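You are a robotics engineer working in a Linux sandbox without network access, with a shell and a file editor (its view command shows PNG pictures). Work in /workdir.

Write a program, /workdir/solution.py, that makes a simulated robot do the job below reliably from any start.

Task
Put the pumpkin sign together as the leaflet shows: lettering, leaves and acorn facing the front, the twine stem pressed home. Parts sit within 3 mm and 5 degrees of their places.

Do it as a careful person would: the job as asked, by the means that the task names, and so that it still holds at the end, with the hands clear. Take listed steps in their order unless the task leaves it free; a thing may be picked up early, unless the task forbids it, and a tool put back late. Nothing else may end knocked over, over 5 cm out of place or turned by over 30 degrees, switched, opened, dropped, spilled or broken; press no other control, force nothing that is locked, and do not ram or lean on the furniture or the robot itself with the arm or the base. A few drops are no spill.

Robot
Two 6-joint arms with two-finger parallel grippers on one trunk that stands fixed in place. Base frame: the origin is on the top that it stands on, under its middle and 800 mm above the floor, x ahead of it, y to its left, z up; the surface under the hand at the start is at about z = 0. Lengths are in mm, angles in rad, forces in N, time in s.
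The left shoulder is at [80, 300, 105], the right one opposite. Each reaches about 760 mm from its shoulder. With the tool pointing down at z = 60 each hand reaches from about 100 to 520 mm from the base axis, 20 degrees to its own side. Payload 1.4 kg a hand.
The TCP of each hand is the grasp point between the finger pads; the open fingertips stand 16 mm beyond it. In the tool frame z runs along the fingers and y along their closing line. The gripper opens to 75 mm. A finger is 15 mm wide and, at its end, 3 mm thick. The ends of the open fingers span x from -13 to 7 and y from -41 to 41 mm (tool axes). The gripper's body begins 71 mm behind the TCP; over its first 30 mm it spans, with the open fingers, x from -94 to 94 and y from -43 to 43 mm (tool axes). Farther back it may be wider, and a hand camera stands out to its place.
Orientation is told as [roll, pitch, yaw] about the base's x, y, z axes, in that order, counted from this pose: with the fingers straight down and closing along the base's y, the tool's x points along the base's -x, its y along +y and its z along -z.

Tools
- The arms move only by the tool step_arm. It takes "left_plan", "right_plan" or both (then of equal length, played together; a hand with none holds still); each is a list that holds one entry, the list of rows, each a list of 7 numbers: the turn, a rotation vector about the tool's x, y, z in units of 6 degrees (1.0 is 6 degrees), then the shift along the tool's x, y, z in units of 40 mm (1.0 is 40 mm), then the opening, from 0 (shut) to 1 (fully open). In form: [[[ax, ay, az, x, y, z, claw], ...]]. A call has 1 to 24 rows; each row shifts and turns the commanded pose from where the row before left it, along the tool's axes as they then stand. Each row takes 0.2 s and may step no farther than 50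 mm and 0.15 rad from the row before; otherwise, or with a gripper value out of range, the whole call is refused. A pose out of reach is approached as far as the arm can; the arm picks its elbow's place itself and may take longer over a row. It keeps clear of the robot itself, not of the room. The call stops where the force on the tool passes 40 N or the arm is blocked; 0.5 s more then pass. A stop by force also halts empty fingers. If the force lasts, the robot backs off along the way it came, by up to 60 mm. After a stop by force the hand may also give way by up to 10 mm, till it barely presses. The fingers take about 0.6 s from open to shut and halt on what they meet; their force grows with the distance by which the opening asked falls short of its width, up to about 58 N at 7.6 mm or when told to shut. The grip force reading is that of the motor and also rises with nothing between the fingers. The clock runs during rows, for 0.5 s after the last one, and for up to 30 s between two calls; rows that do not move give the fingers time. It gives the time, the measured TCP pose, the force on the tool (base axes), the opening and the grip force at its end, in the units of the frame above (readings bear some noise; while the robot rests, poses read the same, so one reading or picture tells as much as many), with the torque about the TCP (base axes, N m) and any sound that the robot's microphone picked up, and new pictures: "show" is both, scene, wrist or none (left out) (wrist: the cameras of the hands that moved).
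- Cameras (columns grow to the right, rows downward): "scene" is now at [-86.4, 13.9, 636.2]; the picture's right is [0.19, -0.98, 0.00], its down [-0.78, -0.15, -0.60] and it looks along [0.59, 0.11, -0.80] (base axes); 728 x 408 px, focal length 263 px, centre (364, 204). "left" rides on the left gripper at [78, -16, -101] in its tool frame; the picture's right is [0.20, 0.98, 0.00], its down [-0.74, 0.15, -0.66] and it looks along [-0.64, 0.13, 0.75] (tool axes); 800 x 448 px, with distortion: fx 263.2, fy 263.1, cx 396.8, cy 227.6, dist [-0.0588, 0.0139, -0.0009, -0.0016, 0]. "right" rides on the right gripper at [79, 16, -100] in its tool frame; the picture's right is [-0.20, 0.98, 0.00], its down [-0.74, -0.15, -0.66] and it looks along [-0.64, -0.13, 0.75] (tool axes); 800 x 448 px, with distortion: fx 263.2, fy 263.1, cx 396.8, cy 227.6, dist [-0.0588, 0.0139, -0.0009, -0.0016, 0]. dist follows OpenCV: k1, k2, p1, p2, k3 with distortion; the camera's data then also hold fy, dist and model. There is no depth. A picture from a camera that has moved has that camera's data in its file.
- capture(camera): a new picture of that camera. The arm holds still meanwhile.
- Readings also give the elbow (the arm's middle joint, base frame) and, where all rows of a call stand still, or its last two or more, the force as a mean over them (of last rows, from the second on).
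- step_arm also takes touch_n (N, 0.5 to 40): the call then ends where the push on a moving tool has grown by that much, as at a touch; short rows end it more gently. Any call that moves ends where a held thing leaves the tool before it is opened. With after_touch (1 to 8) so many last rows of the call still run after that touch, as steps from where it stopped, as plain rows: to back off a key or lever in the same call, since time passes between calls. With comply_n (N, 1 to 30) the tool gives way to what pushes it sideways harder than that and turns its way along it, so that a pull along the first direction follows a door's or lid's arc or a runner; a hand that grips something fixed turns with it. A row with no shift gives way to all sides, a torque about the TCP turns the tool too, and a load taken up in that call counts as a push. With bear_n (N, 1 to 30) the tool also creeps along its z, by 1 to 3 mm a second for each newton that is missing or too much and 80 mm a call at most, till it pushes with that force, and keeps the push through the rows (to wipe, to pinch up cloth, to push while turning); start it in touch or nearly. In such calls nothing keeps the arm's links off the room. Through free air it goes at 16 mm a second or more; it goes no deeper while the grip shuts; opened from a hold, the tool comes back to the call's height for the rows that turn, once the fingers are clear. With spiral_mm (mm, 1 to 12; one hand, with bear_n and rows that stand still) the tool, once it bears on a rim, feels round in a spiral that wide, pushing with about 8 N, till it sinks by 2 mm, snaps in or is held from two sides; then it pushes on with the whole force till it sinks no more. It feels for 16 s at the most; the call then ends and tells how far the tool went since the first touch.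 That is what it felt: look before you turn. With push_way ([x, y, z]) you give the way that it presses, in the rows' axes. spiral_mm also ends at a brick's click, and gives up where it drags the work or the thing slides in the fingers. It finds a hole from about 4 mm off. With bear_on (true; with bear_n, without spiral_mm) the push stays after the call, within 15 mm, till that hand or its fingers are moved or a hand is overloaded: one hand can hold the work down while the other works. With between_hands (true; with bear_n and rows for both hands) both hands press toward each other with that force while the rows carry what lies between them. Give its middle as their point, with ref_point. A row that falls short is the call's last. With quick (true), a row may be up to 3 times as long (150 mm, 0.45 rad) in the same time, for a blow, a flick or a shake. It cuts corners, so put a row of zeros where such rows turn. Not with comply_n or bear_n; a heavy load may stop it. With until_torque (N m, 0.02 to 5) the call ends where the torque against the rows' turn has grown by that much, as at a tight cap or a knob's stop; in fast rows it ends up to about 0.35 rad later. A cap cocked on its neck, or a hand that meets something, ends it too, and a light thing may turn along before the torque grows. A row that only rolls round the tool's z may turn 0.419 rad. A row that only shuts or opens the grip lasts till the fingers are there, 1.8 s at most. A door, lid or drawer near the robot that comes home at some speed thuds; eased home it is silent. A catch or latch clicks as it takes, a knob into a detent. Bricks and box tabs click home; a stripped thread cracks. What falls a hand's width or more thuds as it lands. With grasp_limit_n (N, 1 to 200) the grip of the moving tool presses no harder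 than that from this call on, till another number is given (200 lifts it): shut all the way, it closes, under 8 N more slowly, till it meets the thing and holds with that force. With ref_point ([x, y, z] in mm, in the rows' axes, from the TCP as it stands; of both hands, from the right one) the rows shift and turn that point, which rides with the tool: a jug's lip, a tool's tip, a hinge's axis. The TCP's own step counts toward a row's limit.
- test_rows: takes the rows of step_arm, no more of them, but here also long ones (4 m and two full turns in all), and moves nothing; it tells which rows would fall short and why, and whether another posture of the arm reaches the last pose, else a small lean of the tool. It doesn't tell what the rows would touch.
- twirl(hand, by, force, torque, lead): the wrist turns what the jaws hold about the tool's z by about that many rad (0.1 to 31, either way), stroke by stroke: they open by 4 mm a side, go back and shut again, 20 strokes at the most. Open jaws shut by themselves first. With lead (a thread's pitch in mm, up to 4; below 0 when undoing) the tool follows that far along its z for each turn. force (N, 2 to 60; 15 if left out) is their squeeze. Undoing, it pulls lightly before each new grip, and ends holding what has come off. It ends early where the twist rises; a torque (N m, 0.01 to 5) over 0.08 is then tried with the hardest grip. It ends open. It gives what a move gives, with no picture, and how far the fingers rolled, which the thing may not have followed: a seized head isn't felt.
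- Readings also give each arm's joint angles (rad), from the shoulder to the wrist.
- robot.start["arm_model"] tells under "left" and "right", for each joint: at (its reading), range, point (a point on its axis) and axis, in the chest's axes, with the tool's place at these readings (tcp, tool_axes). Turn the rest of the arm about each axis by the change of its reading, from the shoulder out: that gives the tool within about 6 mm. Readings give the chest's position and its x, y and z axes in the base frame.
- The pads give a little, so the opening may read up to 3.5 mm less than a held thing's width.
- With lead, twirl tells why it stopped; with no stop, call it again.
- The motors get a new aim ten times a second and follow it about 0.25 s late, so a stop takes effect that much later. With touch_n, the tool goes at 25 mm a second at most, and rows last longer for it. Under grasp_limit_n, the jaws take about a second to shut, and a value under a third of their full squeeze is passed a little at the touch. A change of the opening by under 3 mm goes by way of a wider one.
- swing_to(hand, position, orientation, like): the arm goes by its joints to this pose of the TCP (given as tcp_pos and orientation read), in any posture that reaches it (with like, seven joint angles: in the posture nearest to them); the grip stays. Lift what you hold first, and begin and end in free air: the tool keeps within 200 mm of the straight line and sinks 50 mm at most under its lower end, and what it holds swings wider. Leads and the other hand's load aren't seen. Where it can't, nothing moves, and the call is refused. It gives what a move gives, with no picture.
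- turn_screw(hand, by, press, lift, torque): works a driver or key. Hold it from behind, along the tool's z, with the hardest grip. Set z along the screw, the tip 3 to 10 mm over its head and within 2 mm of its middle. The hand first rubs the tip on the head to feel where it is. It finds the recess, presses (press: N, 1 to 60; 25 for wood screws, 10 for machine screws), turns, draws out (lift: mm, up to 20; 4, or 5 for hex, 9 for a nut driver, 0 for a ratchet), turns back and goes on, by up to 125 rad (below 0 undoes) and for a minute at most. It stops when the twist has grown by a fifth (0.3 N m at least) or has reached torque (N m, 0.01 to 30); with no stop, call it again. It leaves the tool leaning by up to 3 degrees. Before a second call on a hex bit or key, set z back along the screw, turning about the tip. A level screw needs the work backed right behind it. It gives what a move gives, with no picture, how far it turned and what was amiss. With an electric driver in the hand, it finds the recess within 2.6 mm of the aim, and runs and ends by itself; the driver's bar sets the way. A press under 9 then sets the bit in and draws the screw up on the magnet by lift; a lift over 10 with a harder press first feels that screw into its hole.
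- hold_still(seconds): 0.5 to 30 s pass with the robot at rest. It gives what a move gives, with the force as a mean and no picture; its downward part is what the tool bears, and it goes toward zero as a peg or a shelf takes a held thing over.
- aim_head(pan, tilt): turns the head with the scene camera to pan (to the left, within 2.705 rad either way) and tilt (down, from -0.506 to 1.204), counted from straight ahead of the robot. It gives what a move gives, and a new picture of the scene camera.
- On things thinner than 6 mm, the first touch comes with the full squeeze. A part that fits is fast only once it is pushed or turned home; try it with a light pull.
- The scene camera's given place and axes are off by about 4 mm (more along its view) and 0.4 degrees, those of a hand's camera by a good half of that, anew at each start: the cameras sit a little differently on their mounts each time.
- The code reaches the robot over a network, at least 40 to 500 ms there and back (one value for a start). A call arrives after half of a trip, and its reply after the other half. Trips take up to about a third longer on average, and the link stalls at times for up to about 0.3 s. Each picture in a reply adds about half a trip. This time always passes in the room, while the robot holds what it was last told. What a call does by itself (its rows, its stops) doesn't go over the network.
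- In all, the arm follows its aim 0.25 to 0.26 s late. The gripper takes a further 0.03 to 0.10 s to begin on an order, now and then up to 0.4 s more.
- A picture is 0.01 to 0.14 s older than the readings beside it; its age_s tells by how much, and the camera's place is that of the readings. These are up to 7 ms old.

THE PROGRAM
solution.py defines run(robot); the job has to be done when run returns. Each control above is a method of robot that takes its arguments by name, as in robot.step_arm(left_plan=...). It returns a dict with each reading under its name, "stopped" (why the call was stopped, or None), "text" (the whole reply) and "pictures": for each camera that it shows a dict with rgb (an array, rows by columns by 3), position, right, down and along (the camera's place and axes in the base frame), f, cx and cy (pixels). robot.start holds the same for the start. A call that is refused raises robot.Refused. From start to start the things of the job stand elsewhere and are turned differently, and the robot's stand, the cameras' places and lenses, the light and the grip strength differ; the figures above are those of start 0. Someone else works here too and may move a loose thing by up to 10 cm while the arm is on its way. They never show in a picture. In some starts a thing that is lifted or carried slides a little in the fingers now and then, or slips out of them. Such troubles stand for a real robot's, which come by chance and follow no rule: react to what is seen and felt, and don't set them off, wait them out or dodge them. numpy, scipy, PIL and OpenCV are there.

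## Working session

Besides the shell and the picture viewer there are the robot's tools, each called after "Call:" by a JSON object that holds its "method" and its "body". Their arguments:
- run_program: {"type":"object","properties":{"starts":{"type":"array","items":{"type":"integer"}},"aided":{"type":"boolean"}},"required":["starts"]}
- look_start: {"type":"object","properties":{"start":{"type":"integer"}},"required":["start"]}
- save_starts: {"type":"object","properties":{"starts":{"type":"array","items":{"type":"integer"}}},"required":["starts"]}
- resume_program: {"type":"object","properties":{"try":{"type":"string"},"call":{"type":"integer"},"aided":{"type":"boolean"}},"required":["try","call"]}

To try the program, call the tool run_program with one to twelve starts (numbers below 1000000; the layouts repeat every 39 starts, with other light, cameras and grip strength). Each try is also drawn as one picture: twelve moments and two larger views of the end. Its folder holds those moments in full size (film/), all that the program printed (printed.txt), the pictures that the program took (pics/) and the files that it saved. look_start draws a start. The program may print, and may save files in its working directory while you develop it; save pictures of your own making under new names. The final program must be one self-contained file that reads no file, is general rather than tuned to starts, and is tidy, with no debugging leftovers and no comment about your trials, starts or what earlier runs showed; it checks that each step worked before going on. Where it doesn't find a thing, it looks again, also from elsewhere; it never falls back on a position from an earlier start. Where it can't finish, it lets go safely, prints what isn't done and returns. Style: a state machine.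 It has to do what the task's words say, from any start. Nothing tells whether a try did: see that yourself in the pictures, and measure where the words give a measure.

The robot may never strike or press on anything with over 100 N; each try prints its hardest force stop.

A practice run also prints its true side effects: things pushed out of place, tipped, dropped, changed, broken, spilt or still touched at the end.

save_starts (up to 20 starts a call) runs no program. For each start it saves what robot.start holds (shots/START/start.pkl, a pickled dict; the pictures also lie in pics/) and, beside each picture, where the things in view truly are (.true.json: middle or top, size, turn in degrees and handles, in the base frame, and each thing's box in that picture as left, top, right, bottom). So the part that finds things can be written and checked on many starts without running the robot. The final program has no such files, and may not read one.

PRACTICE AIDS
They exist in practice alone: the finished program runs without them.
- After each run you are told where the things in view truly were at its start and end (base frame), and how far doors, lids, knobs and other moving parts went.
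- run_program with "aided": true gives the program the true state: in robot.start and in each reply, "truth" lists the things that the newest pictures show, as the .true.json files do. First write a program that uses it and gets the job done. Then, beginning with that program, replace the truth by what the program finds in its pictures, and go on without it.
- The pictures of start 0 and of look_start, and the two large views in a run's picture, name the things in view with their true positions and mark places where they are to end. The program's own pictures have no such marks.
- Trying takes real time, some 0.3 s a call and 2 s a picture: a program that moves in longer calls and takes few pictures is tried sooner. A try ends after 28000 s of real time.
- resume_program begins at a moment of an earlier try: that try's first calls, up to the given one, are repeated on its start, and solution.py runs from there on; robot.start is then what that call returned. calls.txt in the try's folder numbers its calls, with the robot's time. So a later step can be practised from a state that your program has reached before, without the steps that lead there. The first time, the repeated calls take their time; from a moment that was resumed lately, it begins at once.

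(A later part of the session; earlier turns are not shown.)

```bash
cd /workdir && ls -la . src dev runs 2>/dev/null | head -150 && wc -l src/*.py && cat dev/build.sh dev/tail.py
```

```text
.:
total 140
drwxr-xr-x  9 agent agent  4096 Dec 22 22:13 .
drwxr-xr-x 22 root  root   4096 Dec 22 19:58 ..
drwxr-xr-x  3 agent agent  4096 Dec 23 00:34 dev
-rw-r--r--  1 agent agent   678 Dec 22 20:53 mont.py
drwxr-xr-x  2 agent agent  4096 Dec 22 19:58 pics
drwxr-xr-x 28 agent agent  4096 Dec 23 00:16 runs
-rw-r--r--  1 agent agent   596 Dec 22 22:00 sheet.py
drwxr-xr-x 41 agent agent  4096 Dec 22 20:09 shots
-rw-r--r--  1 agent agent 87044 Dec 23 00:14 solution.py
drwxr-xr-x  2 agent agent  4096 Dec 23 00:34 src
drwxr-xr-x  3 agent agent  4096 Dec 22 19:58 start0
-rw-r--r--  1 agent agent   679 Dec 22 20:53 tab.py
drwxr-xr-x  2 agent agent  4096 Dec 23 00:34 v

dev:
total 2000
drwxr-xr-x 3 agent agent    4096 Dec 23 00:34 .
drwxr-xr-x 9 agent agent    4096 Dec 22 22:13 ..
-rw-r--r-- 1 agent agent     336 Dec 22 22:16 acorn.npy
-rw-r--r-- 1 agent agent     624 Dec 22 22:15 blue.npy
-rw-r--r-- 1 agent agent     448 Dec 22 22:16 board.npy
-rw-r--r-- 1 agent agent     201 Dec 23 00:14 build.sh
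-rw-r--r-- 1 agent agent     932 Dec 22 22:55 c1.py
-rw-r--r-- 1 agent agent     998 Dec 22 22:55 c2.py
-rw-r--r-- 1 agent agent    1121 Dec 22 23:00 c3.py
-rw-r--r-- 1 agent agent     637 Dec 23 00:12 calls.py
-rw-r--r-- 1 agent agent    2516 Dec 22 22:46 collect.py
-rw-r--r-- 1 agent agent    2228 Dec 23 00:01 common.py
-rw-r--r-- 1 agent agent     463 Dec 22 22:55 data.py
-rw-r--r-- 1 agent agent     229 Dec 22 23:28 ed.py
-rw-r--r-- 1 agent agent    2968 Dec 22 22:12 errfit.py
-rw-r--r-- 1 agent agent    1057 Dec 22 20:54 ex1.py
-rw-r--r-- 1 agent agent     988 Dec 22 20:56 ex2.py
-rw-r--r-- 1 agent agent    1333 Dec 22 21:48 ex3.py
-rw-r--r-- 1 agent agent    1276 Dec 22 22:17 ex4.py
-rw-r--r-- 1 agent agent     983 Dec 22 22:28 ex5.py
-rw-r--r-- 1 agent agent     735 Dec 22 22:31 f1.py
-rw-r--r-- 1 agent agent     566 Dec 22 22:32 f2.py
-rw-r--r-- 1 agent agent     408 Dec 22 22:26 finger.npy
-rw-r--r-- 1 agent agent    1021 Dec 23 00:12 fr1.py
-rw-r--r-- 1 agent agent     774 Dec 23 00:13 fr2.py
-rw-r--r-- 1 agent agent     847 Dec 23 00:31 fr3.py
-rw-r--r-- 1 agent agent     785 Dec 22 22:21 g1.py
-rw-r--r-- 1 agent agent     678 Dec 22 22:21 g2.py
-rw-r--r-- 1 agent agent    3074 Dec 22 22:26 g3.py
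-rw-r--r-- 1 agent agent    2314 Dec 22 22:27 g4.py
-rw-r--r-- 1 agent agent    1276 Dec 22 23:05 harness.py
-rw-r--r-- 1 agent agent    6416 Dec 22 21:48 kin0.py
-rw-r--r-- 1 agent agent     323 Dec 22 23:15 lay.py
-rw-r--r-- 1 agent agent 1800128 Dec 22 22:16 letters.npy
-rw-r--r-- 1 agent agent     367 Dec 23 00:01 p1.py
-rw-r--r-- 1 agent agent    1070 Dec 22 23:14 r1.py
-rw-r--r-- 1 agent agent     900 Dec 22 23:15 r2.py
-rw-r--r-- 1 agent agent    2978 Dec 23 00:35 r3.py
-rw-r--r-- 1 agent agent     886 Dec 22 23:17 r4.py
-rw-r--r-- 1 agent agent    1808 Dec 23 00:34 replay.py
-rw-r--r-- 1 agent agent    5019 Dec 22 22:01 sfm.py
-rw-r--r-- 1 agent agent    4773 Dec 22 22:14 shapefit.py
-rw-r--r-- 1 agent agent     479 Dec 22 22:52 shotsheet.py
-rw-r--r-- 1 agent agent     579 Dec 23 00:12 show.py
-rw-r--r-- 1 agent agent     884 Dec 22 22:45 simlift.py
drwxr-xr-x 2 agent agent    4096 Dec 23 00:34 src_v1
-rw-r--r-- 1 agent agent     586 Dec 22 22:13 t1.py
-rw-r--r-- 1 agent agent     775 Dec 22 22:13 t2.py
-rw-r--r-- 1 agent agent    1356 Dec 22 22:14 t3.py
-rw-r--r-- 1 agent agent    1744 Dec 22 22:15 t4.py
-rw-r--r-- 1 agent agent    1972 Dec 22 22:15 t5.py
-rw-r--r-- 1 agent agent    2665 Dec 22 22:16 t6.py
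-rw-r--r-- 1 agent agent    3158 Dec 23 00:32 tail.py
-rw-r--r-- 1 agent agent     743 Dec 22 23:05 v1.py
-rw-r--r-- 1 agent agent    1057 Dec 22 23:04 v2.py
-rw-r--r-- 1 agent agent    2784 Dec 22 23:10 v3.py
-rw-r--r-- 1 agent agent     806 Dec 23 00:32 w1.py

runs:
total 112
drwxr-xr-x 28 agent agent 4096 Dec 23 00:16 .
drwxr-xr-x  9 agent agent 4096 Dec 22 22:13 ..
drwxr-xr-x  3 agent agent 4096 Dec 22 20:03 002_start1
drwxr-xr-x  4 agent agent 4096 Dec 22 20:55 004_start0
drwxr-xr-x  4 agent agent 4096 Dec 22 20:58 005_start0
drwxr-xr-x  4 agent agent 4096 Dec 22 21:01 006_start0
drwxr-xr-x  4 agent agent 4096 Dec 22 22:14 007_start0
drwxr-xr-x  4 agent agent 4096 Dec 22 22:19 008_start0
drwxr-xr-x  4 agent agent 4096 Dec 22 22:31 009_start0
drwxr-xr-x  4 agent agent 4096 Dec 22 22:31 009_start5
drwxr-xr-x  4 agent agent 4096 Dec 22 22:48 010_start19
drwxr-xr-x  4 agent agent 4096 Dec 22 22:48 010_start4
drwxr-xr-x  4 agent agent 4096 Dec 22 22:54 011_start1
drwxr-xr-x  4 agent agent 4096 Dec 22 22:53 011_start11
drwxr-xr-x  4 agent agent 4096 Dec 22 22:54 011_start20
drwxr-xr-x  4 agent agent 4096 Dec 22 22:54 011_start26
drwxr-xr-x  4 agent agent 4096 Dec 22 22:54 011_start27
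drwxr-xr-x  4 agent agent 4096 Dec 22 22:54 011_start33
drwxr-xr-x  4 agent agent 4096 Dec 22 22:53 011_start35
drwxr-xr-x  4 agent agent 4096 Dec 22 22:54 011_start6
drwxr-xr-x  4 agent agent 4096 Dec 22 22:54 011_start8
drwxr-xr-x  4 agent agent 4096 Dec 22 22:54 011_start9
drwxr-xr-x  4 agent agent 4096 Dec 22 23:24 012_start0
drwxr-xr-x  4 agent agent 4096 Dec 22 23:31 013_start0
drwxr-xr-x  4 agent agent 4096 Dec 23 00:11 014_start0
drwxr-xr-x  4 agent agent 4096 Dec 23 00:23 015_start0
drwxr-xr-x  4 agent agent 4096 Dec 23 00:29 015_start12
drwxr-xr-x  4 agent agent 4096 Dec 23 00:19 015_start26

src:
total 124
drwxr-xr-x 2 agent agent  4096 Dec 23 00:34 .
drwxr-xr-x 9 agent agent  4096 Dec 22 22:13 ..
-rw-r--r-- 1 agent agent   171 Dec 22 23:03 00_head.py
-rw-r--r-- 1 agent agent  6365 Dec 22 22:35 10_geometry.py
-rw-r--r-- 1 agent agent  4121 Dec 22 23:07 20_mesh.py
-rw-r--r-- 1 agent agent  8694 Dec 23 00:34 30_shapes.py
-rw-r--r-- 1 agent agent  4088 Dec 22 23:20 40_belief.py
-rw-r--r-- 1 agent agent 19401 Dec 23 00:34 50_vision.py
-rw-r--r-- 1 agent agent  8843 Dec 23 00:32 60_arm.py
-rw-r--r-- 1 agent agent  8920 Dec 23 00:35 70_room.py
-rw-r--r-- 1 agent agent  9879 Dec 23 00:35 75_grasps.py
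-rw-r--r-- 1 agent agent  5900 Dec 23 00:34 80_eyes.py
-rw-r--r-- 1 agent agent  7165 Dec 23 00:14 85_hands.py
-rw-r--r-- 1 agent agent  4771 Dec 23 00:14 90_job.py
    8 src/00_head.py
  178 src/10_geometry.py
   82 src/20_mesh.py
  172 src/30_shapes.py
  107 src/40_belief.py
  355 src/50_vision.py
  180 src/60_arm.py
  166 src/70_room.py
  187 src/75_grasps.py
  123 src/80_eyes.py
  164 src/85_hands.py
  118 src/90_job.py
 1840 total
cd /workdir; cat src/*.py dev/tail.py > solution.py
if [ -n "$1" ]; then f=$(ls runs/$1*/ck$2_*.bin | head -1); echo $f; echo "RESUME='$(base64 -w0 $f)'" >> solution.py; fi
python -c "import solution"


# ================= dev only
import pickle, time, traceback, io, base64, zlib, sys
np.set_printoptions(suppress=True,linewidth=190,precision=2)
T0=time.time(); CLOCK=[0,0]; LOGF=[]; SPENT={}
def log(*a):
    if not LOGF: LOGF.append(open('log.txt','w'))
    print('%4d %3d'%tuple(CLOCK),*[round(float(x),2) if isinstance(x,(float,np.floating)) else x for x in a],file=LOGF[0],flush=True)
class Log:
    def __init__(s,r): s.r=r; s.start=r.start; s.Refused=r.Refused; s.pic=None; s.calls=[]
    def __getattr__(s,n):
        f=getattr(s.r,n)
        def g(**k):
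            t0=time.time(); CLOCK[0]+=1; r=f(**k); SPENT[n]=SPENT.get(n,0)+time.time()-t0; CLOCK[1]=r.get('t',CLOCK[1]); s.last=r
            if n=='capture': s.pic=r['pictures'][k['camera']]
            else: s.calls.append((CLOCK[0],n,k,{a:b for a,b in r.items() if a not in('pictures','truth')}))
            if r.get('stopped') or r.get('heard') or 'out of reach' in r.get('text',''): log('!!',r.get('stopped'),r.get('heard'),'out of reach' in r.get('text',''))
            return r
        return g
_look=Eyes.look; LOOKS=[]
def look(self,arm=None,*args,**kw):
    before={t:t.seen_from(arm)[0] for t in self.things.values() if t.known}
    v=_look(self,arm,*args,**kw); n=len(LOOKS)
    state=dict(cov=self.belief.cov.astype('f4'),cam=v.camera.name,wood=v.camera.wood,camlocal=v.camera.local,things={k:(t.known,t.parent and t.parent.name,t.local,t.play) for k,t in self.things.items()},arms=[(a.angles,a.offsets,a.stance,a.width) for a in self.room.arms],pic={k:x for k,x in self.robot.pic.items() if k!='rgb'},jpg=cv2.imencode('.png',self.robot.pic['rgb'])[1],call=CLOCK[0])
    LOOKS.append(state)
    log('   look',n,v.camera.name,' '.join('%s:%.2f/%.2f/%.1f'%(t.name[:5].strip(),s.support,s.rating/s.length,np.linalg.norm(carry(before[t],t.shape.middle)-carry(t.seen_from(arm)[0],t.shape.middle))) for t,s in v.seen.items() if t in before),'MISSED '+','.join(t.name for t in v.missed) if v.missed else '')
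    return v
Eyes.look=look
class Keeper(pickle.Pickler):
    def persistent_id(s,o):
        if isinstance(o,Log): return 'robot'
        if isinstance(o,type) and globals().get(o.__name__) is o: return o.__name__
        if isinstance(o,Mesh): return next(k for k,v in globals().items() if v is o)
def checkpoint(job,state):
    log('STATE',state.__name__,job.part and job.part.name)
    f=io.BytesIO(); Keeper(f).dump((job,state.__name__,list(CLOCK))); open('ck%d_%s.bin'%(CLOCK[0],state.__name__),'wb').write(zlib.compress(f.getvalue()))
def run(robot):
    robot=Log(robot); first=()
    if 'RESUME' in globals():
        u=pickle.Unpickler(io.BytesIO(zlib.decompress(base64.b64decode(RESUME)))); u.persistent_load=lambda k:robot if k=='robot' else globals()[k]
        job,name,CLOCK[:]=u.load(); first=(getattr(job,name),); robot.start=None
    else: job=Job(robot)
    try: job.run(*first)
    except Exception: traceback.print_exc(file=sys.stdout); log(traceback.format_exc())
    finally:
        pickle.dump((robot.start,LOOKS,robot.calls),open('looks.pkl','wb')); print('real %.0f cpu %.0f'%(time.time()-T0,time.process_time()),{k:round(v) for k,v in SPENT.items()})
```

```bash
cd /workdir && cat src/00*.py src/10*.py src/20*.py src/30*.py
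```

```text
import itertools
import math
from typing import NamedTuple

import cv2
import numpy as np
from scipy.linalg import block_diag
from scipy.spatial.transform import Rotation


# ---------------------------------------------------------------- geometry

X, Y, Z = np.eye(3)
FINGERS_DOWN = np.diag([-1.0, 1.0, -1.0])


def unit(v):
    v = np.asarray(v, float)
    return v / (np.linalg.norm(v, axis=-1, keepdims=True) + 1e-12)


def rot(vector):
    """Rotation matrices of rotation vectors."""
    return Rotation.from_rotvec(np.array(vector, float)).as_matrix()


def rotvec(R):
    return Rotation.from_matrix(R).as_rotvec()


def spin(axis, angle):
    """Rotations about a coordinate axis (0, 1 or 2), for an array of angles."""
    angle = np.asarray(angle, float)
    i, j = (axis + 1) % 3, (axis + 2) % 3
    R = np.zeros(angle.shape + (3, 3))
    R[..., axis, axis] = 1
    R[..., i, i] = R[..., j, j] = np.cos(angle)
    R[..., j, i] = np.sin(angle)
    R[..., i, j] = -np.sin(angle)
    return R


def frame(R=np.eye(3), p=(0, 0, 0)):
    """Homogeneous transform(s) from rotation(s) and position(s)."""
    R, p = np.asarray(R, float), np.asarray(p, float)
    T = np.zeros(np.broadcast_shapes(R.shape[:-2], p.shape[:-1]) + (4, 4))
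    T[..., :3, :3], T[..., :3, 3], T[..., 3, 3] = R, p, 1
    return T


def shift(x=0.0, y=0.0, z=0.0):
    return frame(p=(x, y, z))


def turned(axis, angle):
    return frame(spin(axis, angle))


def upright(x, y, z, yaw):
    return frame(spin(2, yaw), np.stack(np.broadcast_arrays(x, y, z), -1))


def inv(T):
    R = np.swapaxes(T[..., :3, :3], -1, -2)
    return frame(R, -(R @ T[..., :3, 3:])[..., 0])


def carry(T, points):
    """Points taken through transform(s) T."""
    points = np.asarray(points, float)
    place = T[..., :3, 3] if points.ndim == 1 else T[..., None, :3, 3]
    return points @ np.swapaxes(T[..., :3, :3], -1, -2) + place


def nudge(d):
    """The transform(s) of a small step: three shifts, then a rotation vector."""
    d = np.asarray(d, float)
    return frame(rot(d[..., 3:]), d[..., :3])


def step_between(A, B):
    """The step d for which A @ nudge(d) is B."""
    D = inv(A) @ B
    return np.r_[D[:3, 3], rotvec(D[:3, :3])]


def adjoint(T):
    """Takes a small step in T's own axes to the same step in its parent's axes."""
    R = T[:3, :3]
    return np.block([[R, np.cross(T[:3, 3], R.T).T], [np.zeros((3, 3)), R]])


def blend(A, B, count):
    """Poses on the straight way from A (left out) to B."""
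    d = step_between(A, B)
    return np.array([A @ nudge(d * t) for t in np.arange(1, count + 1) / count])


def yaw_of(T):
    return math.atan2(T[1, 0], T[0, 0])


def wrap(angle):
    return (angle + math.pi) % (2 * math.pi) - math.pi


def angle_between(a, b):
    return np.arccos(np.clip(np.sum(unit(a) * unit(b), -1), -1, 1))


def grid(*axes):
    """All combinations of the values, as one flat array for each axis."""
    return [a.ravel() for a in np.meshgrid(*axes, indexing="ij")]


class Kinematics:
    """One arm: turret, shoulder, elbow, wrist pitch, wrist yaw and roll."""

    def __init__(self, model, chest):
        joints = [0, 1, 3, 4, 5, 6]
        point = np.array(model["point"])[joints] + chest
        at = np.array(model["at"])[joints]
        tcp, axes = np.array(model["tcp"]) + chest, np.array(model["tool_axes"])
        self.base = np.r_[point[0, :2], point[1, 2]]
        self.offset = np.linalg.norm((point[1] - point[0])[:2])
        self.upper = np.linalg.norm(point[2] - point[1])
        self.fore = np.linalg.norm(point[3] - point[2])
        self.crook = at[1] + at[2] - math.acos((point[3] - point[2])[2] / self.fore)
        knuckle = point[5] + axes[2] * ((point[4] - point[5]) @ axes[2])
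        self.hand = axes @ (tcp - knuckle)
        self.link = np.linalg.norm(knuckle - point[3])
        limits = np.array(model["range"])[joints]
        limits[0] = -2.4, 2.4
        limits[4] -= math.pi / 2
        self.low, self.high = limits.T

    def chain(self, q):
        """Tool pose(s), the joints' places and their axes."""
        q = np.asarray(q, float)
        turret = spin(2, q[..., 0])

        def leaning(angle):
            return np.sin(angle)[..., None] * turret[..., 0] + np.cos(angle)[..., None] * Z

        shoulder = self.base + self.offset * turret[..., 0]
        elbow = shoulder + self.upper * leaning(q[..., 1])
        wrist = elbow + self.fore * leaning(q[..., 1] + q[..., 2] - self.crook)
        pitched = turret @ spin(1, q[..., 1:4].sum(-1))
        knuckle = wrist + self.link * pitched[..., 2]
        R = pitched @ spin(0, q[..., 4]) @ spin(2, q[..., 5])
        zero = 0 * shoulder
        places = np.stack([zero + self.base, shoulder, elbow, wrist, knuckle, knuckle], -2)
        axes = np.stack([zero + Z] + [turret[..., 1]] * 3 + [pitched[..., 0], R[..., 2]], -2)
        return frame(R, knuckle + R @ self.hand), places, axes

    def forward(self, q):
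        return self.chain(q)[0]

    def jacobian(self, q):
        """The tool's step, in its own axes, for each joint's turn."""
        T, places, axes = self.chain(q)
        R = T[:3, :3]
        return np.c_[np.cross(axes, T[:3, 3] - places) @ R, axes @ R].T

    def inverse(self, T):
        """Joint angles for pose(s) T; a pose too far away gives a stretched elbow."""
        R = T[..., :3, :3]
        knuckle = T[..., :3, 3] - R @ self.hand - self.base
        turret = np.arctan2(knuckle[..., 1], knuckle[..., 0])
        local = spin(2, -turret) @ R
        pitch = np.arctan2(local[..., 0, 2], local[..., 2, 2]) % (2 * math.pi)
        side = -np.arcsin(np.clip(local[..., 1, 2], -1, 1))
        roll = np.arctan2(local[..., 1, 0], local[..., 1, 1])
        out = np.hypot(knuckle[..., 0], knuckle[..., 1]) - self.offset - self.link * np.sin(pitch)
        up = knuckle[..., 2] - self.link * np.cos(pitch)
        bend = np.arccos(np.clip((out ** 2 + up ** 2 - self.upper ** 2 - self.fore ** 2)
                                 / (2 * self.upper * self.fore), -1, 1))
        lean = np.arctan2(out, up) - np.arctan2(self.fore * np.sin(bend),
                                                self.upper + self.fore * np.cos(bend))
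        elbow = bend + self.crook
        return np.stack([turret, lean, elbow, pitch - lean - elbow, side, roll], -1)

    def slack(self, q):
        """How far the posture is from the nearest joint limit or the stretched elbow."""
        ends = np.minimum(q - self.low, self.high - q).min(-1)
        return np.minimum(ends, q[..., 2] - self.crook - 0.2)


# ---------------------------------------------------------------- meshes

class Mesh:
    """A surface made of lofts: (material, rings), each ring a closed row of points."""

    def __init__(self, *lofts):
        self.lofts, corners, materials = lofts, [], []
        for material, rings in lofts:
            rings = np.asarray(rings, float)
            a, d = rings[:-1], rings[1:]
            b, c = np.roll(a, -1, 1), np.roll(d, -1, 1)
            triangles = np.r_[np.stack([a, b, c], 2), np.stack([a, c, d], 2)].reshape(-1, 3, 3)
            corners.append(triangles)
            materials.append(np.full(len(triangles), material))
        corners, materials = np.concatenate(corners), np.concatenate(materials)
        normals = np.cross(corners[:, 1] - corners[:, 0], corners[:, 2] - corners[:, 0])
        real = np.linalg.norm(normals, axis=1) > 1e-6
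        self.corners, self.materials, self.normals = corners[real], materials[real], unit(normals[real])
        self.points, index = np.unique(self.corners.reshape(-1, 3).round(4) + 0.0, axis=0, return_inverse=True)
        sides = {}
        for face, (i, j, k) in enumerate(index.reshape(-1, 3)):
            for a, b in ((i, j), (j, k), (k, i)):
                sides.setdefault((min(a, b), max(a, b)), []).append(face)
        self.ends = self.points[np.array(list(sides))]
        self.faces = np.array([(faces[0], faces[-1]) for faces in sides.values()])
        self.middle = (self.points.min(0) + self.points.max(0)) / 2
        self.radius = np.linalg.norm(self.points - self.middle, axis=1).max()

    def edges(self, eye, spacing):
        """Points on the outline and creases as seen from eye, about spacing (rad) apart.

        Gives their places, their directions, their faces and which lie on the outline.
        """
        facing = np.sum(self.normals * (eye - self.corners[:, 0]), 1) > 0
        first, second = self.faces.T
        outline = (facing[first] != facing[second]) | (first == second)
        sharp = np.sum(self.normals[first] * self.normals[second], 1) < 0.6
        drawn = np.nonzero(outline | (sharp & facing[first]))[0]
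        a, b = self.ends[drawn, 0], self.ends[drawn, 1]
        span = angle_between(a - eye, b - eye) + 1e-9
        total = np.cumsum(span)
        marks = np.arange(min(spacing, total[-1]) / 2, total[-1], spacing)
        k = np.searchsorted(total, marks)
        places = b[k] + (a - b)[k] * ((total[k] - marks) / span[k])[:, None]
        face = np.where(facing[first], first, second)[drawn[k]]
        return places, unit(b - a)[k], face, outline[drawn[k]]


def hidden(points, corners, margin=0.6):
    """Which points lie behind a triangle; all in a camera's frame."""
    if not len(points) or not len(corners):
        return np.zeros(len(points), bool)
    a, b, c = corners[:, 0], corners[:, 1], corners[:, 2]
    dual = np.stack([np.cross(b, c), np.cross(c, a), np.cross(a, b)])
    dual /= (np.sum(dual[0] * a, 1) + 1e-9)[:, None]
    weights = (points - margin * unit(points)).astype(np.float32) @ dual.transpose(0, 2, 1).astype(np.float32)
    return ((weights.min(0) > 0) & (weights.sum(0) > 1)).any(1)


def rounded(length, width, radius, z):
    """A ring: a rectangle with rounded corners, at height z."""
    turn = np.add.outer(np.arange(4), np.linspace(0, 1, 4)).ravel() * math.pi / 2
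    signs = np.repeat([[1, 1], [-1, 1], [-1, -1], [1, -1]], 4, 0)
    flat = signs * (np.array([length, width]) / 2 - radius) + radius * np.c_[np.cos(turn), np.sin(turn)]
    return np.c_[flat, np.full(16, z)]


def lathe(profile, place=(0, 0, 0), sides=18):
    """Rings of a body of revolution about z, from (radius, height) pairs."""
    turn = np.arange(sides) * 2 * math.pi / sides
    return np.array([np.c_[r * np.cos(turn), r * np.sin(turn), np.full(sides, z)] for r, z in profile]) + place


def capped(*rings):
    """The rings with both ends closed."""
    return [0 * rings[0] + rings[0].mean(0), *rings, 0 * rings[-1] + rings[-1].mean(0)]


def slab(length, width, radius, height):
    return capped(rounded(length, width, radius, 0), rounded(length, width, radius, height))


# ---------------------------------------------------------------- the kit and the gripper

GREY, TAN, TWINE, BLUE, CREAM, PAPER, BROWN, PLAIN, DARK = range(9)
PEG = 18.0
TAB = 20.0
FOOT_TOP, REST_TOP, TRAY_TOP = 32.0, 27.0, 25.0
STEM_TOP = 46.0
HOLES = {"stem": (0.0, 0.0, 152.0), "acorn spray": (-46.0, 0.0, 160.0), "leaf spray": (46.0, 0.0, 160.0)}
LEAFLET_LEAN = 0.535
TRIMMINGS = "leaf spray", "acorn spray", "stem"
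WEIGHTS = {"foot": 9.5, "board": 2.5, "stem": 0.2, "acorn spray": 0.1, "leaf spray": 0.1}


class Shape(Mesh):
    """A mesh with boxes (lowest and highest corner) that stand in for it as an obstacle."""

    def __init__(self, boxes, *lofts):
        super().__init__(*lofts)
        low, high = np.array(boxes, float).transpose(1, 0, 2)
        self.boxes, self.halves = frame(p=(low + high) / 2), (high - low) / 2
        share = np.linspace(0, 1, 12)[:, None, None]
        dots = (self.ends[:, 0] * share + self.ends[:, 1] * (1 - share)).reshape(-1, 3)
        dots = dots[np.argsort(-np.linalg.norm(dots - self.middle, axis=1))]
        self.dots = dots[np.unique(np.floor(dots * 4 / self.radius), axis=0, return_index=True)[1]]


def block(material, length, width, radius, height):
    box = (-length / 2, -width / 2, 0), (length / 2, width / 2, height)
    return Shape([box], (material, slab(length, width, radius, height)))


def foot_shape():
    rings = slab(169.7, 77.7, 5.4, FOOT_TOP)[:-1]
    rings += [rounded(82, 19.1, 0, FOOT_TOP), rounded(82, 19.1, 0, 10), rounded(0, 0, 0, 10)]
    walls = [((-85, -39, 0), (85, -9.5, FOOT_TOP)), ((-85, 9.5, 0), (85, 39, FOOT_TOP)), ((-41, -10, 0), (41, 10, 10)),
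             ((-85, -10, 0), (-41, 10, FOOT_TOP)), ((41, -10, 0), (85, 10, FOOT_TOP))]
    return Shape(walls, (GREY, rings))


def board_shape():
    """The pumpkin, lettered towards -y, with its origin under the tab."""
    half = np.array([(40, 0), (40, TAB), (69.5, TAB), (81.2, 28.7), (91, 42.2), (97.6, 56.2), (101.7, 71.3),
                     (103.2, 87.4), (102.2, 101.7), (99, 116.3), (93.3, 130.2), (84.6, 143.5), (72.9, 154.3),
                     (62, 160), (28.7, 160), (22.8, 157.3), (14.9, 152)])
    x, z = np.r_[half, half[::-1] * [-1, 1]].T
    back, front = np.c_[x, 0 * x + 9, z], np.c_[x, 0 * x - 9, z]
    boxes = [((-62, -9, TAB), (62, 9, 160)), ((-88, -9, TAB), (88, 9, 150)), ((-103, -9, 35), (103, 9, 130))]
    holes = [(PLAIN, lathe([(3.57, 0.1), (0, 0.1)], place, 12)) for place in HOLES.values()]
    return Shape(boxes, (BROWN, capped(back, front)), *holes)


def peg():
    return PLAIN, lathe([(0, -PEG), (2, -PEG), (3, 1 - PEG), (3, 0)], sides=12)


def stem_shape():
    """The twine stem, with its origin where the peg begins."""
    body = lathe([(0, 0), (11.6, 0), (8.65, STEM_TOP), (0, STEM_TOP)])
    return Shape([((-11, -11, 0), (11, 11, STEM_TOP))], (TWINE, body), peg())


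def spray_shape(material, side):
    """Three maple leaves that fan out to one side of a collar; the cream ones bear an acorn."""
    half = np.array([(0, -3, 39.1), (4.7, -2, 31.3), (7, -1.4, 25.7), (12.2, -2.2, 26.6), (8.7, -0.4, 9.6),
                     (23, -3.1, 18.1), (21.7, -3, 10.1), (28.2, -4.6, 11.6), (20.6, -2.2, 0.2),
                     (23.4, -3.1, -2.5), (12.8, -0.7, -8.1), (15.2, -1.5, -13.3), (0, 0.5, -11.8)])
    rim = np.r_[half, half[-2:0:-1] * [-1, 1, 1]] @ spin(0, -0.026).T
    lofts = [peg(), (TWINE, lathe([(0, 0), (7.55, 0), (7.55, 14), (0, 14)], sides=14))]
    for angle, scale, stalk, depth in (0.087, 1, 18.1, -1.3), (0.505, 0.96, 18.4, 0.95), (0.939, 0.924, 19, 3.45):
        leaf = (np.array([0 * rim, rim * scale]) + (0, depth, stalk)) @ spin(1, angle).T
        lofts.append((material, (leaf + (0, 0, 14)) * (side, 1, 1)))
    left, right = sorted((-25 * side, 44 * side))
    boxes = [((-7.5, -7.5, -PEG), (7.5, 7.5, 14)), ((left, -6, 18), (right, 4, 68))]
    if material == CREAM:
        nut = [(0, 13.7), (4, 17.2), (7.9, 21.4), (9.3, 31.4), (10.5, 33.8), (9.4, 39.5), (0, 39.6)]
        lofts.append((PLAIN, lathe(nut, (-2.8, -12.1, 0), 12)))
        boxes.append(((-12, -22, 16), (7, 0, 39)))
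    return Shape(boxes, *lofts)


def leaflet_shape():
    """The leaflet's sheet in its own plane, with the stand behind it."""
    rim = np.array([(-210, 0, 0), (210, 0, 0), (210, 0, 303), (-210, 0, 303)], float)
    return Shape([((-210, 0, -30), (210, 166, 303))], (PAPER, [0 * rim + rim.mean(0), rim]))


def finger_shape(side):
    """One finger in the tool's axes, with its pad at y = 0."""
    cuts = [(-62, -97, 2.3, 25), (-54, -97, 2, 24.7), (-30, -45, 2, 14.4), (-11.6, -25.3, 0, 7.2),
            (0, -17.5, 0, 5.1), (12, -7, 0, 3), (15.5, -3.5, 0, 2.4)]
    rings = np.array([[(7.3, inner, z), (7.3, outer, z), (back, min(outer, inner + 12), z), (back, inner, z)]
                      for z, back, inner, outer in cuts])
    return Mesh((DARK, capped(*rings[:, ::side] * (1, side, 1))))


def finger_pair(width):
    return Mesh(*((DARK, np.array(FINGERS[side].lofts[0][1]) + side * width / 2 * Y) for side in FINGERS))


FOOT, BOARD, STEM, LEAFLET = foot_shape(), board_shape(), stem_shape(), leaflet_shape()
ACORN_SPRAY, LEAF_SPRAY = spray_shape(CREAM, -1), spray_shape(BLUE, 1)
REST, TRAY = block(TAN, 220, 120, 7.5, REST_TOP), block(TAN, 170, 190, 7.6, TRAY_TOP)
LADEN_REST = Mesh(*REST.lofts, (BROWN, np.array(BOARD.lofts[0][1]) + (REST_TOP - TAB) * Z))
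FINGERS = {side: finger_shape(side) for side in (1, -1)}
PALM = Mesh((DARK, np.array(slab(110, 92, 0, 38)) + (-45, 0, -90)))

# Balls (x, y, z, radius) that cover a finger, and the rest of the hand.
FINGER_BALLS = np.array([(5, 1.3, 13.5, 2.3), (-2, 1.3, 13.5, 2.3), (4, 2, 6, 3), (-9, 2, 6, 3), (4, 3, -3, 4),
                         (-16, 3, -3, 4), (2, 4, -14, 6), (-23, 4, -14, 6), (0, 7, -28, 9), (-18, 7, -28, 9),
                         (-36, 7, -28, 9), (-3, 13, -50, 14), (-30, 13, -50, 14), (-58, 11, -48, 14),
                         (-86, 12, -56, 14)])
HAND_BALLS = np.array([(x, y, -74, 21) for x in (-10, -45, -82) for y in (-27, 0, 27)]
                      + [(-44, 0, -105, 36), (-44, 0, -135, 36), (10, 0, -108, 14), (45, 0, -108, 18)], float)


class Habit(NamedTuple):
    """How a thing shows from afar (colour, its middle and size) and the ways that it may lie on a surface."""
    mesh: Mesh
    material: int
    anchor: tuple
    size: float
    stances: np.ndarray
    rise: float = 0.3
    tilt: float = 0.002

    def looseness(self, T, slide, turn):
        """The covariance of a pose T that is free to slide and turn on the table."""
        level = frame(T[:3, :3].T, self.anchor)
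        rise, tilt = (min(self.rise, 0.5), min(self.tilt, 0.04)) if T[2, 2] > 0.99 else (self.rise, self.tilt)
        return sigmas_about(level, (slide, slide, rise), (tilt, tilt, turn))


def all_round(poses, yaws=np.arange(12) * math.pi / 6):
    return np.array([turned(2, yaw) @ T for T in poses for yaw in yaws])


def tumbled(shape, count=40):
    """The shape resting on the table in all manner of tilts."""
    k = np.arange(count) + 0.5
    poses = turned(0, np.arccos(1 - 2 * k / count)) @ turned(2, k * 2.39996)
    return [shift(z=-carry(T, shape.points)[:, 2].min()) @ T for T in poses]


def resting(up, height):
    """The pose in which a thing's own direction up points upwards."""
    return shift(z=height) @ frame(rot(unit(np.cross(up, Z)) * angle_between(up, Z)))


def spray_stances(shape, *usual):
    fine = np.arange(24) * math.pi / 12
    return np.r_[all_round(tumbled(shape)), all_round([np.eye(4), *usual], fine)]


HALF_TURN = np.arange(9) * math.pi / 9
HABITS = {
    "leaflet": Habit(LEAFLET, PAPER, (0, 0, 150), 300,
                     all_round([shift(z=3) @ turned(0, -LEAFLET_LEAN)], (-1.8, -1.57, -1.3)), 4, 0.015),
    "tray": Habit(TRAY, TAN, (0, 0, 20), 150, all_round([np.eye(4)], HALF_TURN - math.pi)),
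    "rest": Habit(LADEN_REST, TAN, (0, -25, 20), 130, all_round([np.eye(4)], HALF_TURN - math.pi)),
    "foot": Habit(FOOT, GREY, (0, 0, 25), 100, all_round([np.eye(4)], HALF_TURN - math.pi)),
    "board": Habit(BOARD, BROWN, (0, 0, 90), 150,
                   all_round([shift(z=14) @ turned(0, side * math.pi / 2) for side in (1, -1)]), 10, 0.12),
    "stem": Habit(STEM, TWINE, (0, 0, 22), 30, np.r_[
        all_round([shift(z=11.6) @ turned(0, 1.635)]), [np.eye(4), shift(z=PEG), shift(z=STEM_TOP) @ turned(0, math.pi)]],
        2, 0.05),
    "acorn spray": Habit(ACORN_SPRAY, CREAM, (-9, 0, 42), 50, spray_stances(
        ACORN_SPRAY, resting((-0.64, 0.71, 0.3), 9), resting((0.34, 0.85, 0.41), 11), resting((0, -1, -0.16), 9.7)),
        5, 0.2),
    "leaf spray": Habit(LEAF_SPRAY, BLUE, (9, 0, 42), 50, spray_stances(LEAF_SPRAY), 5, 0.2),
}
```

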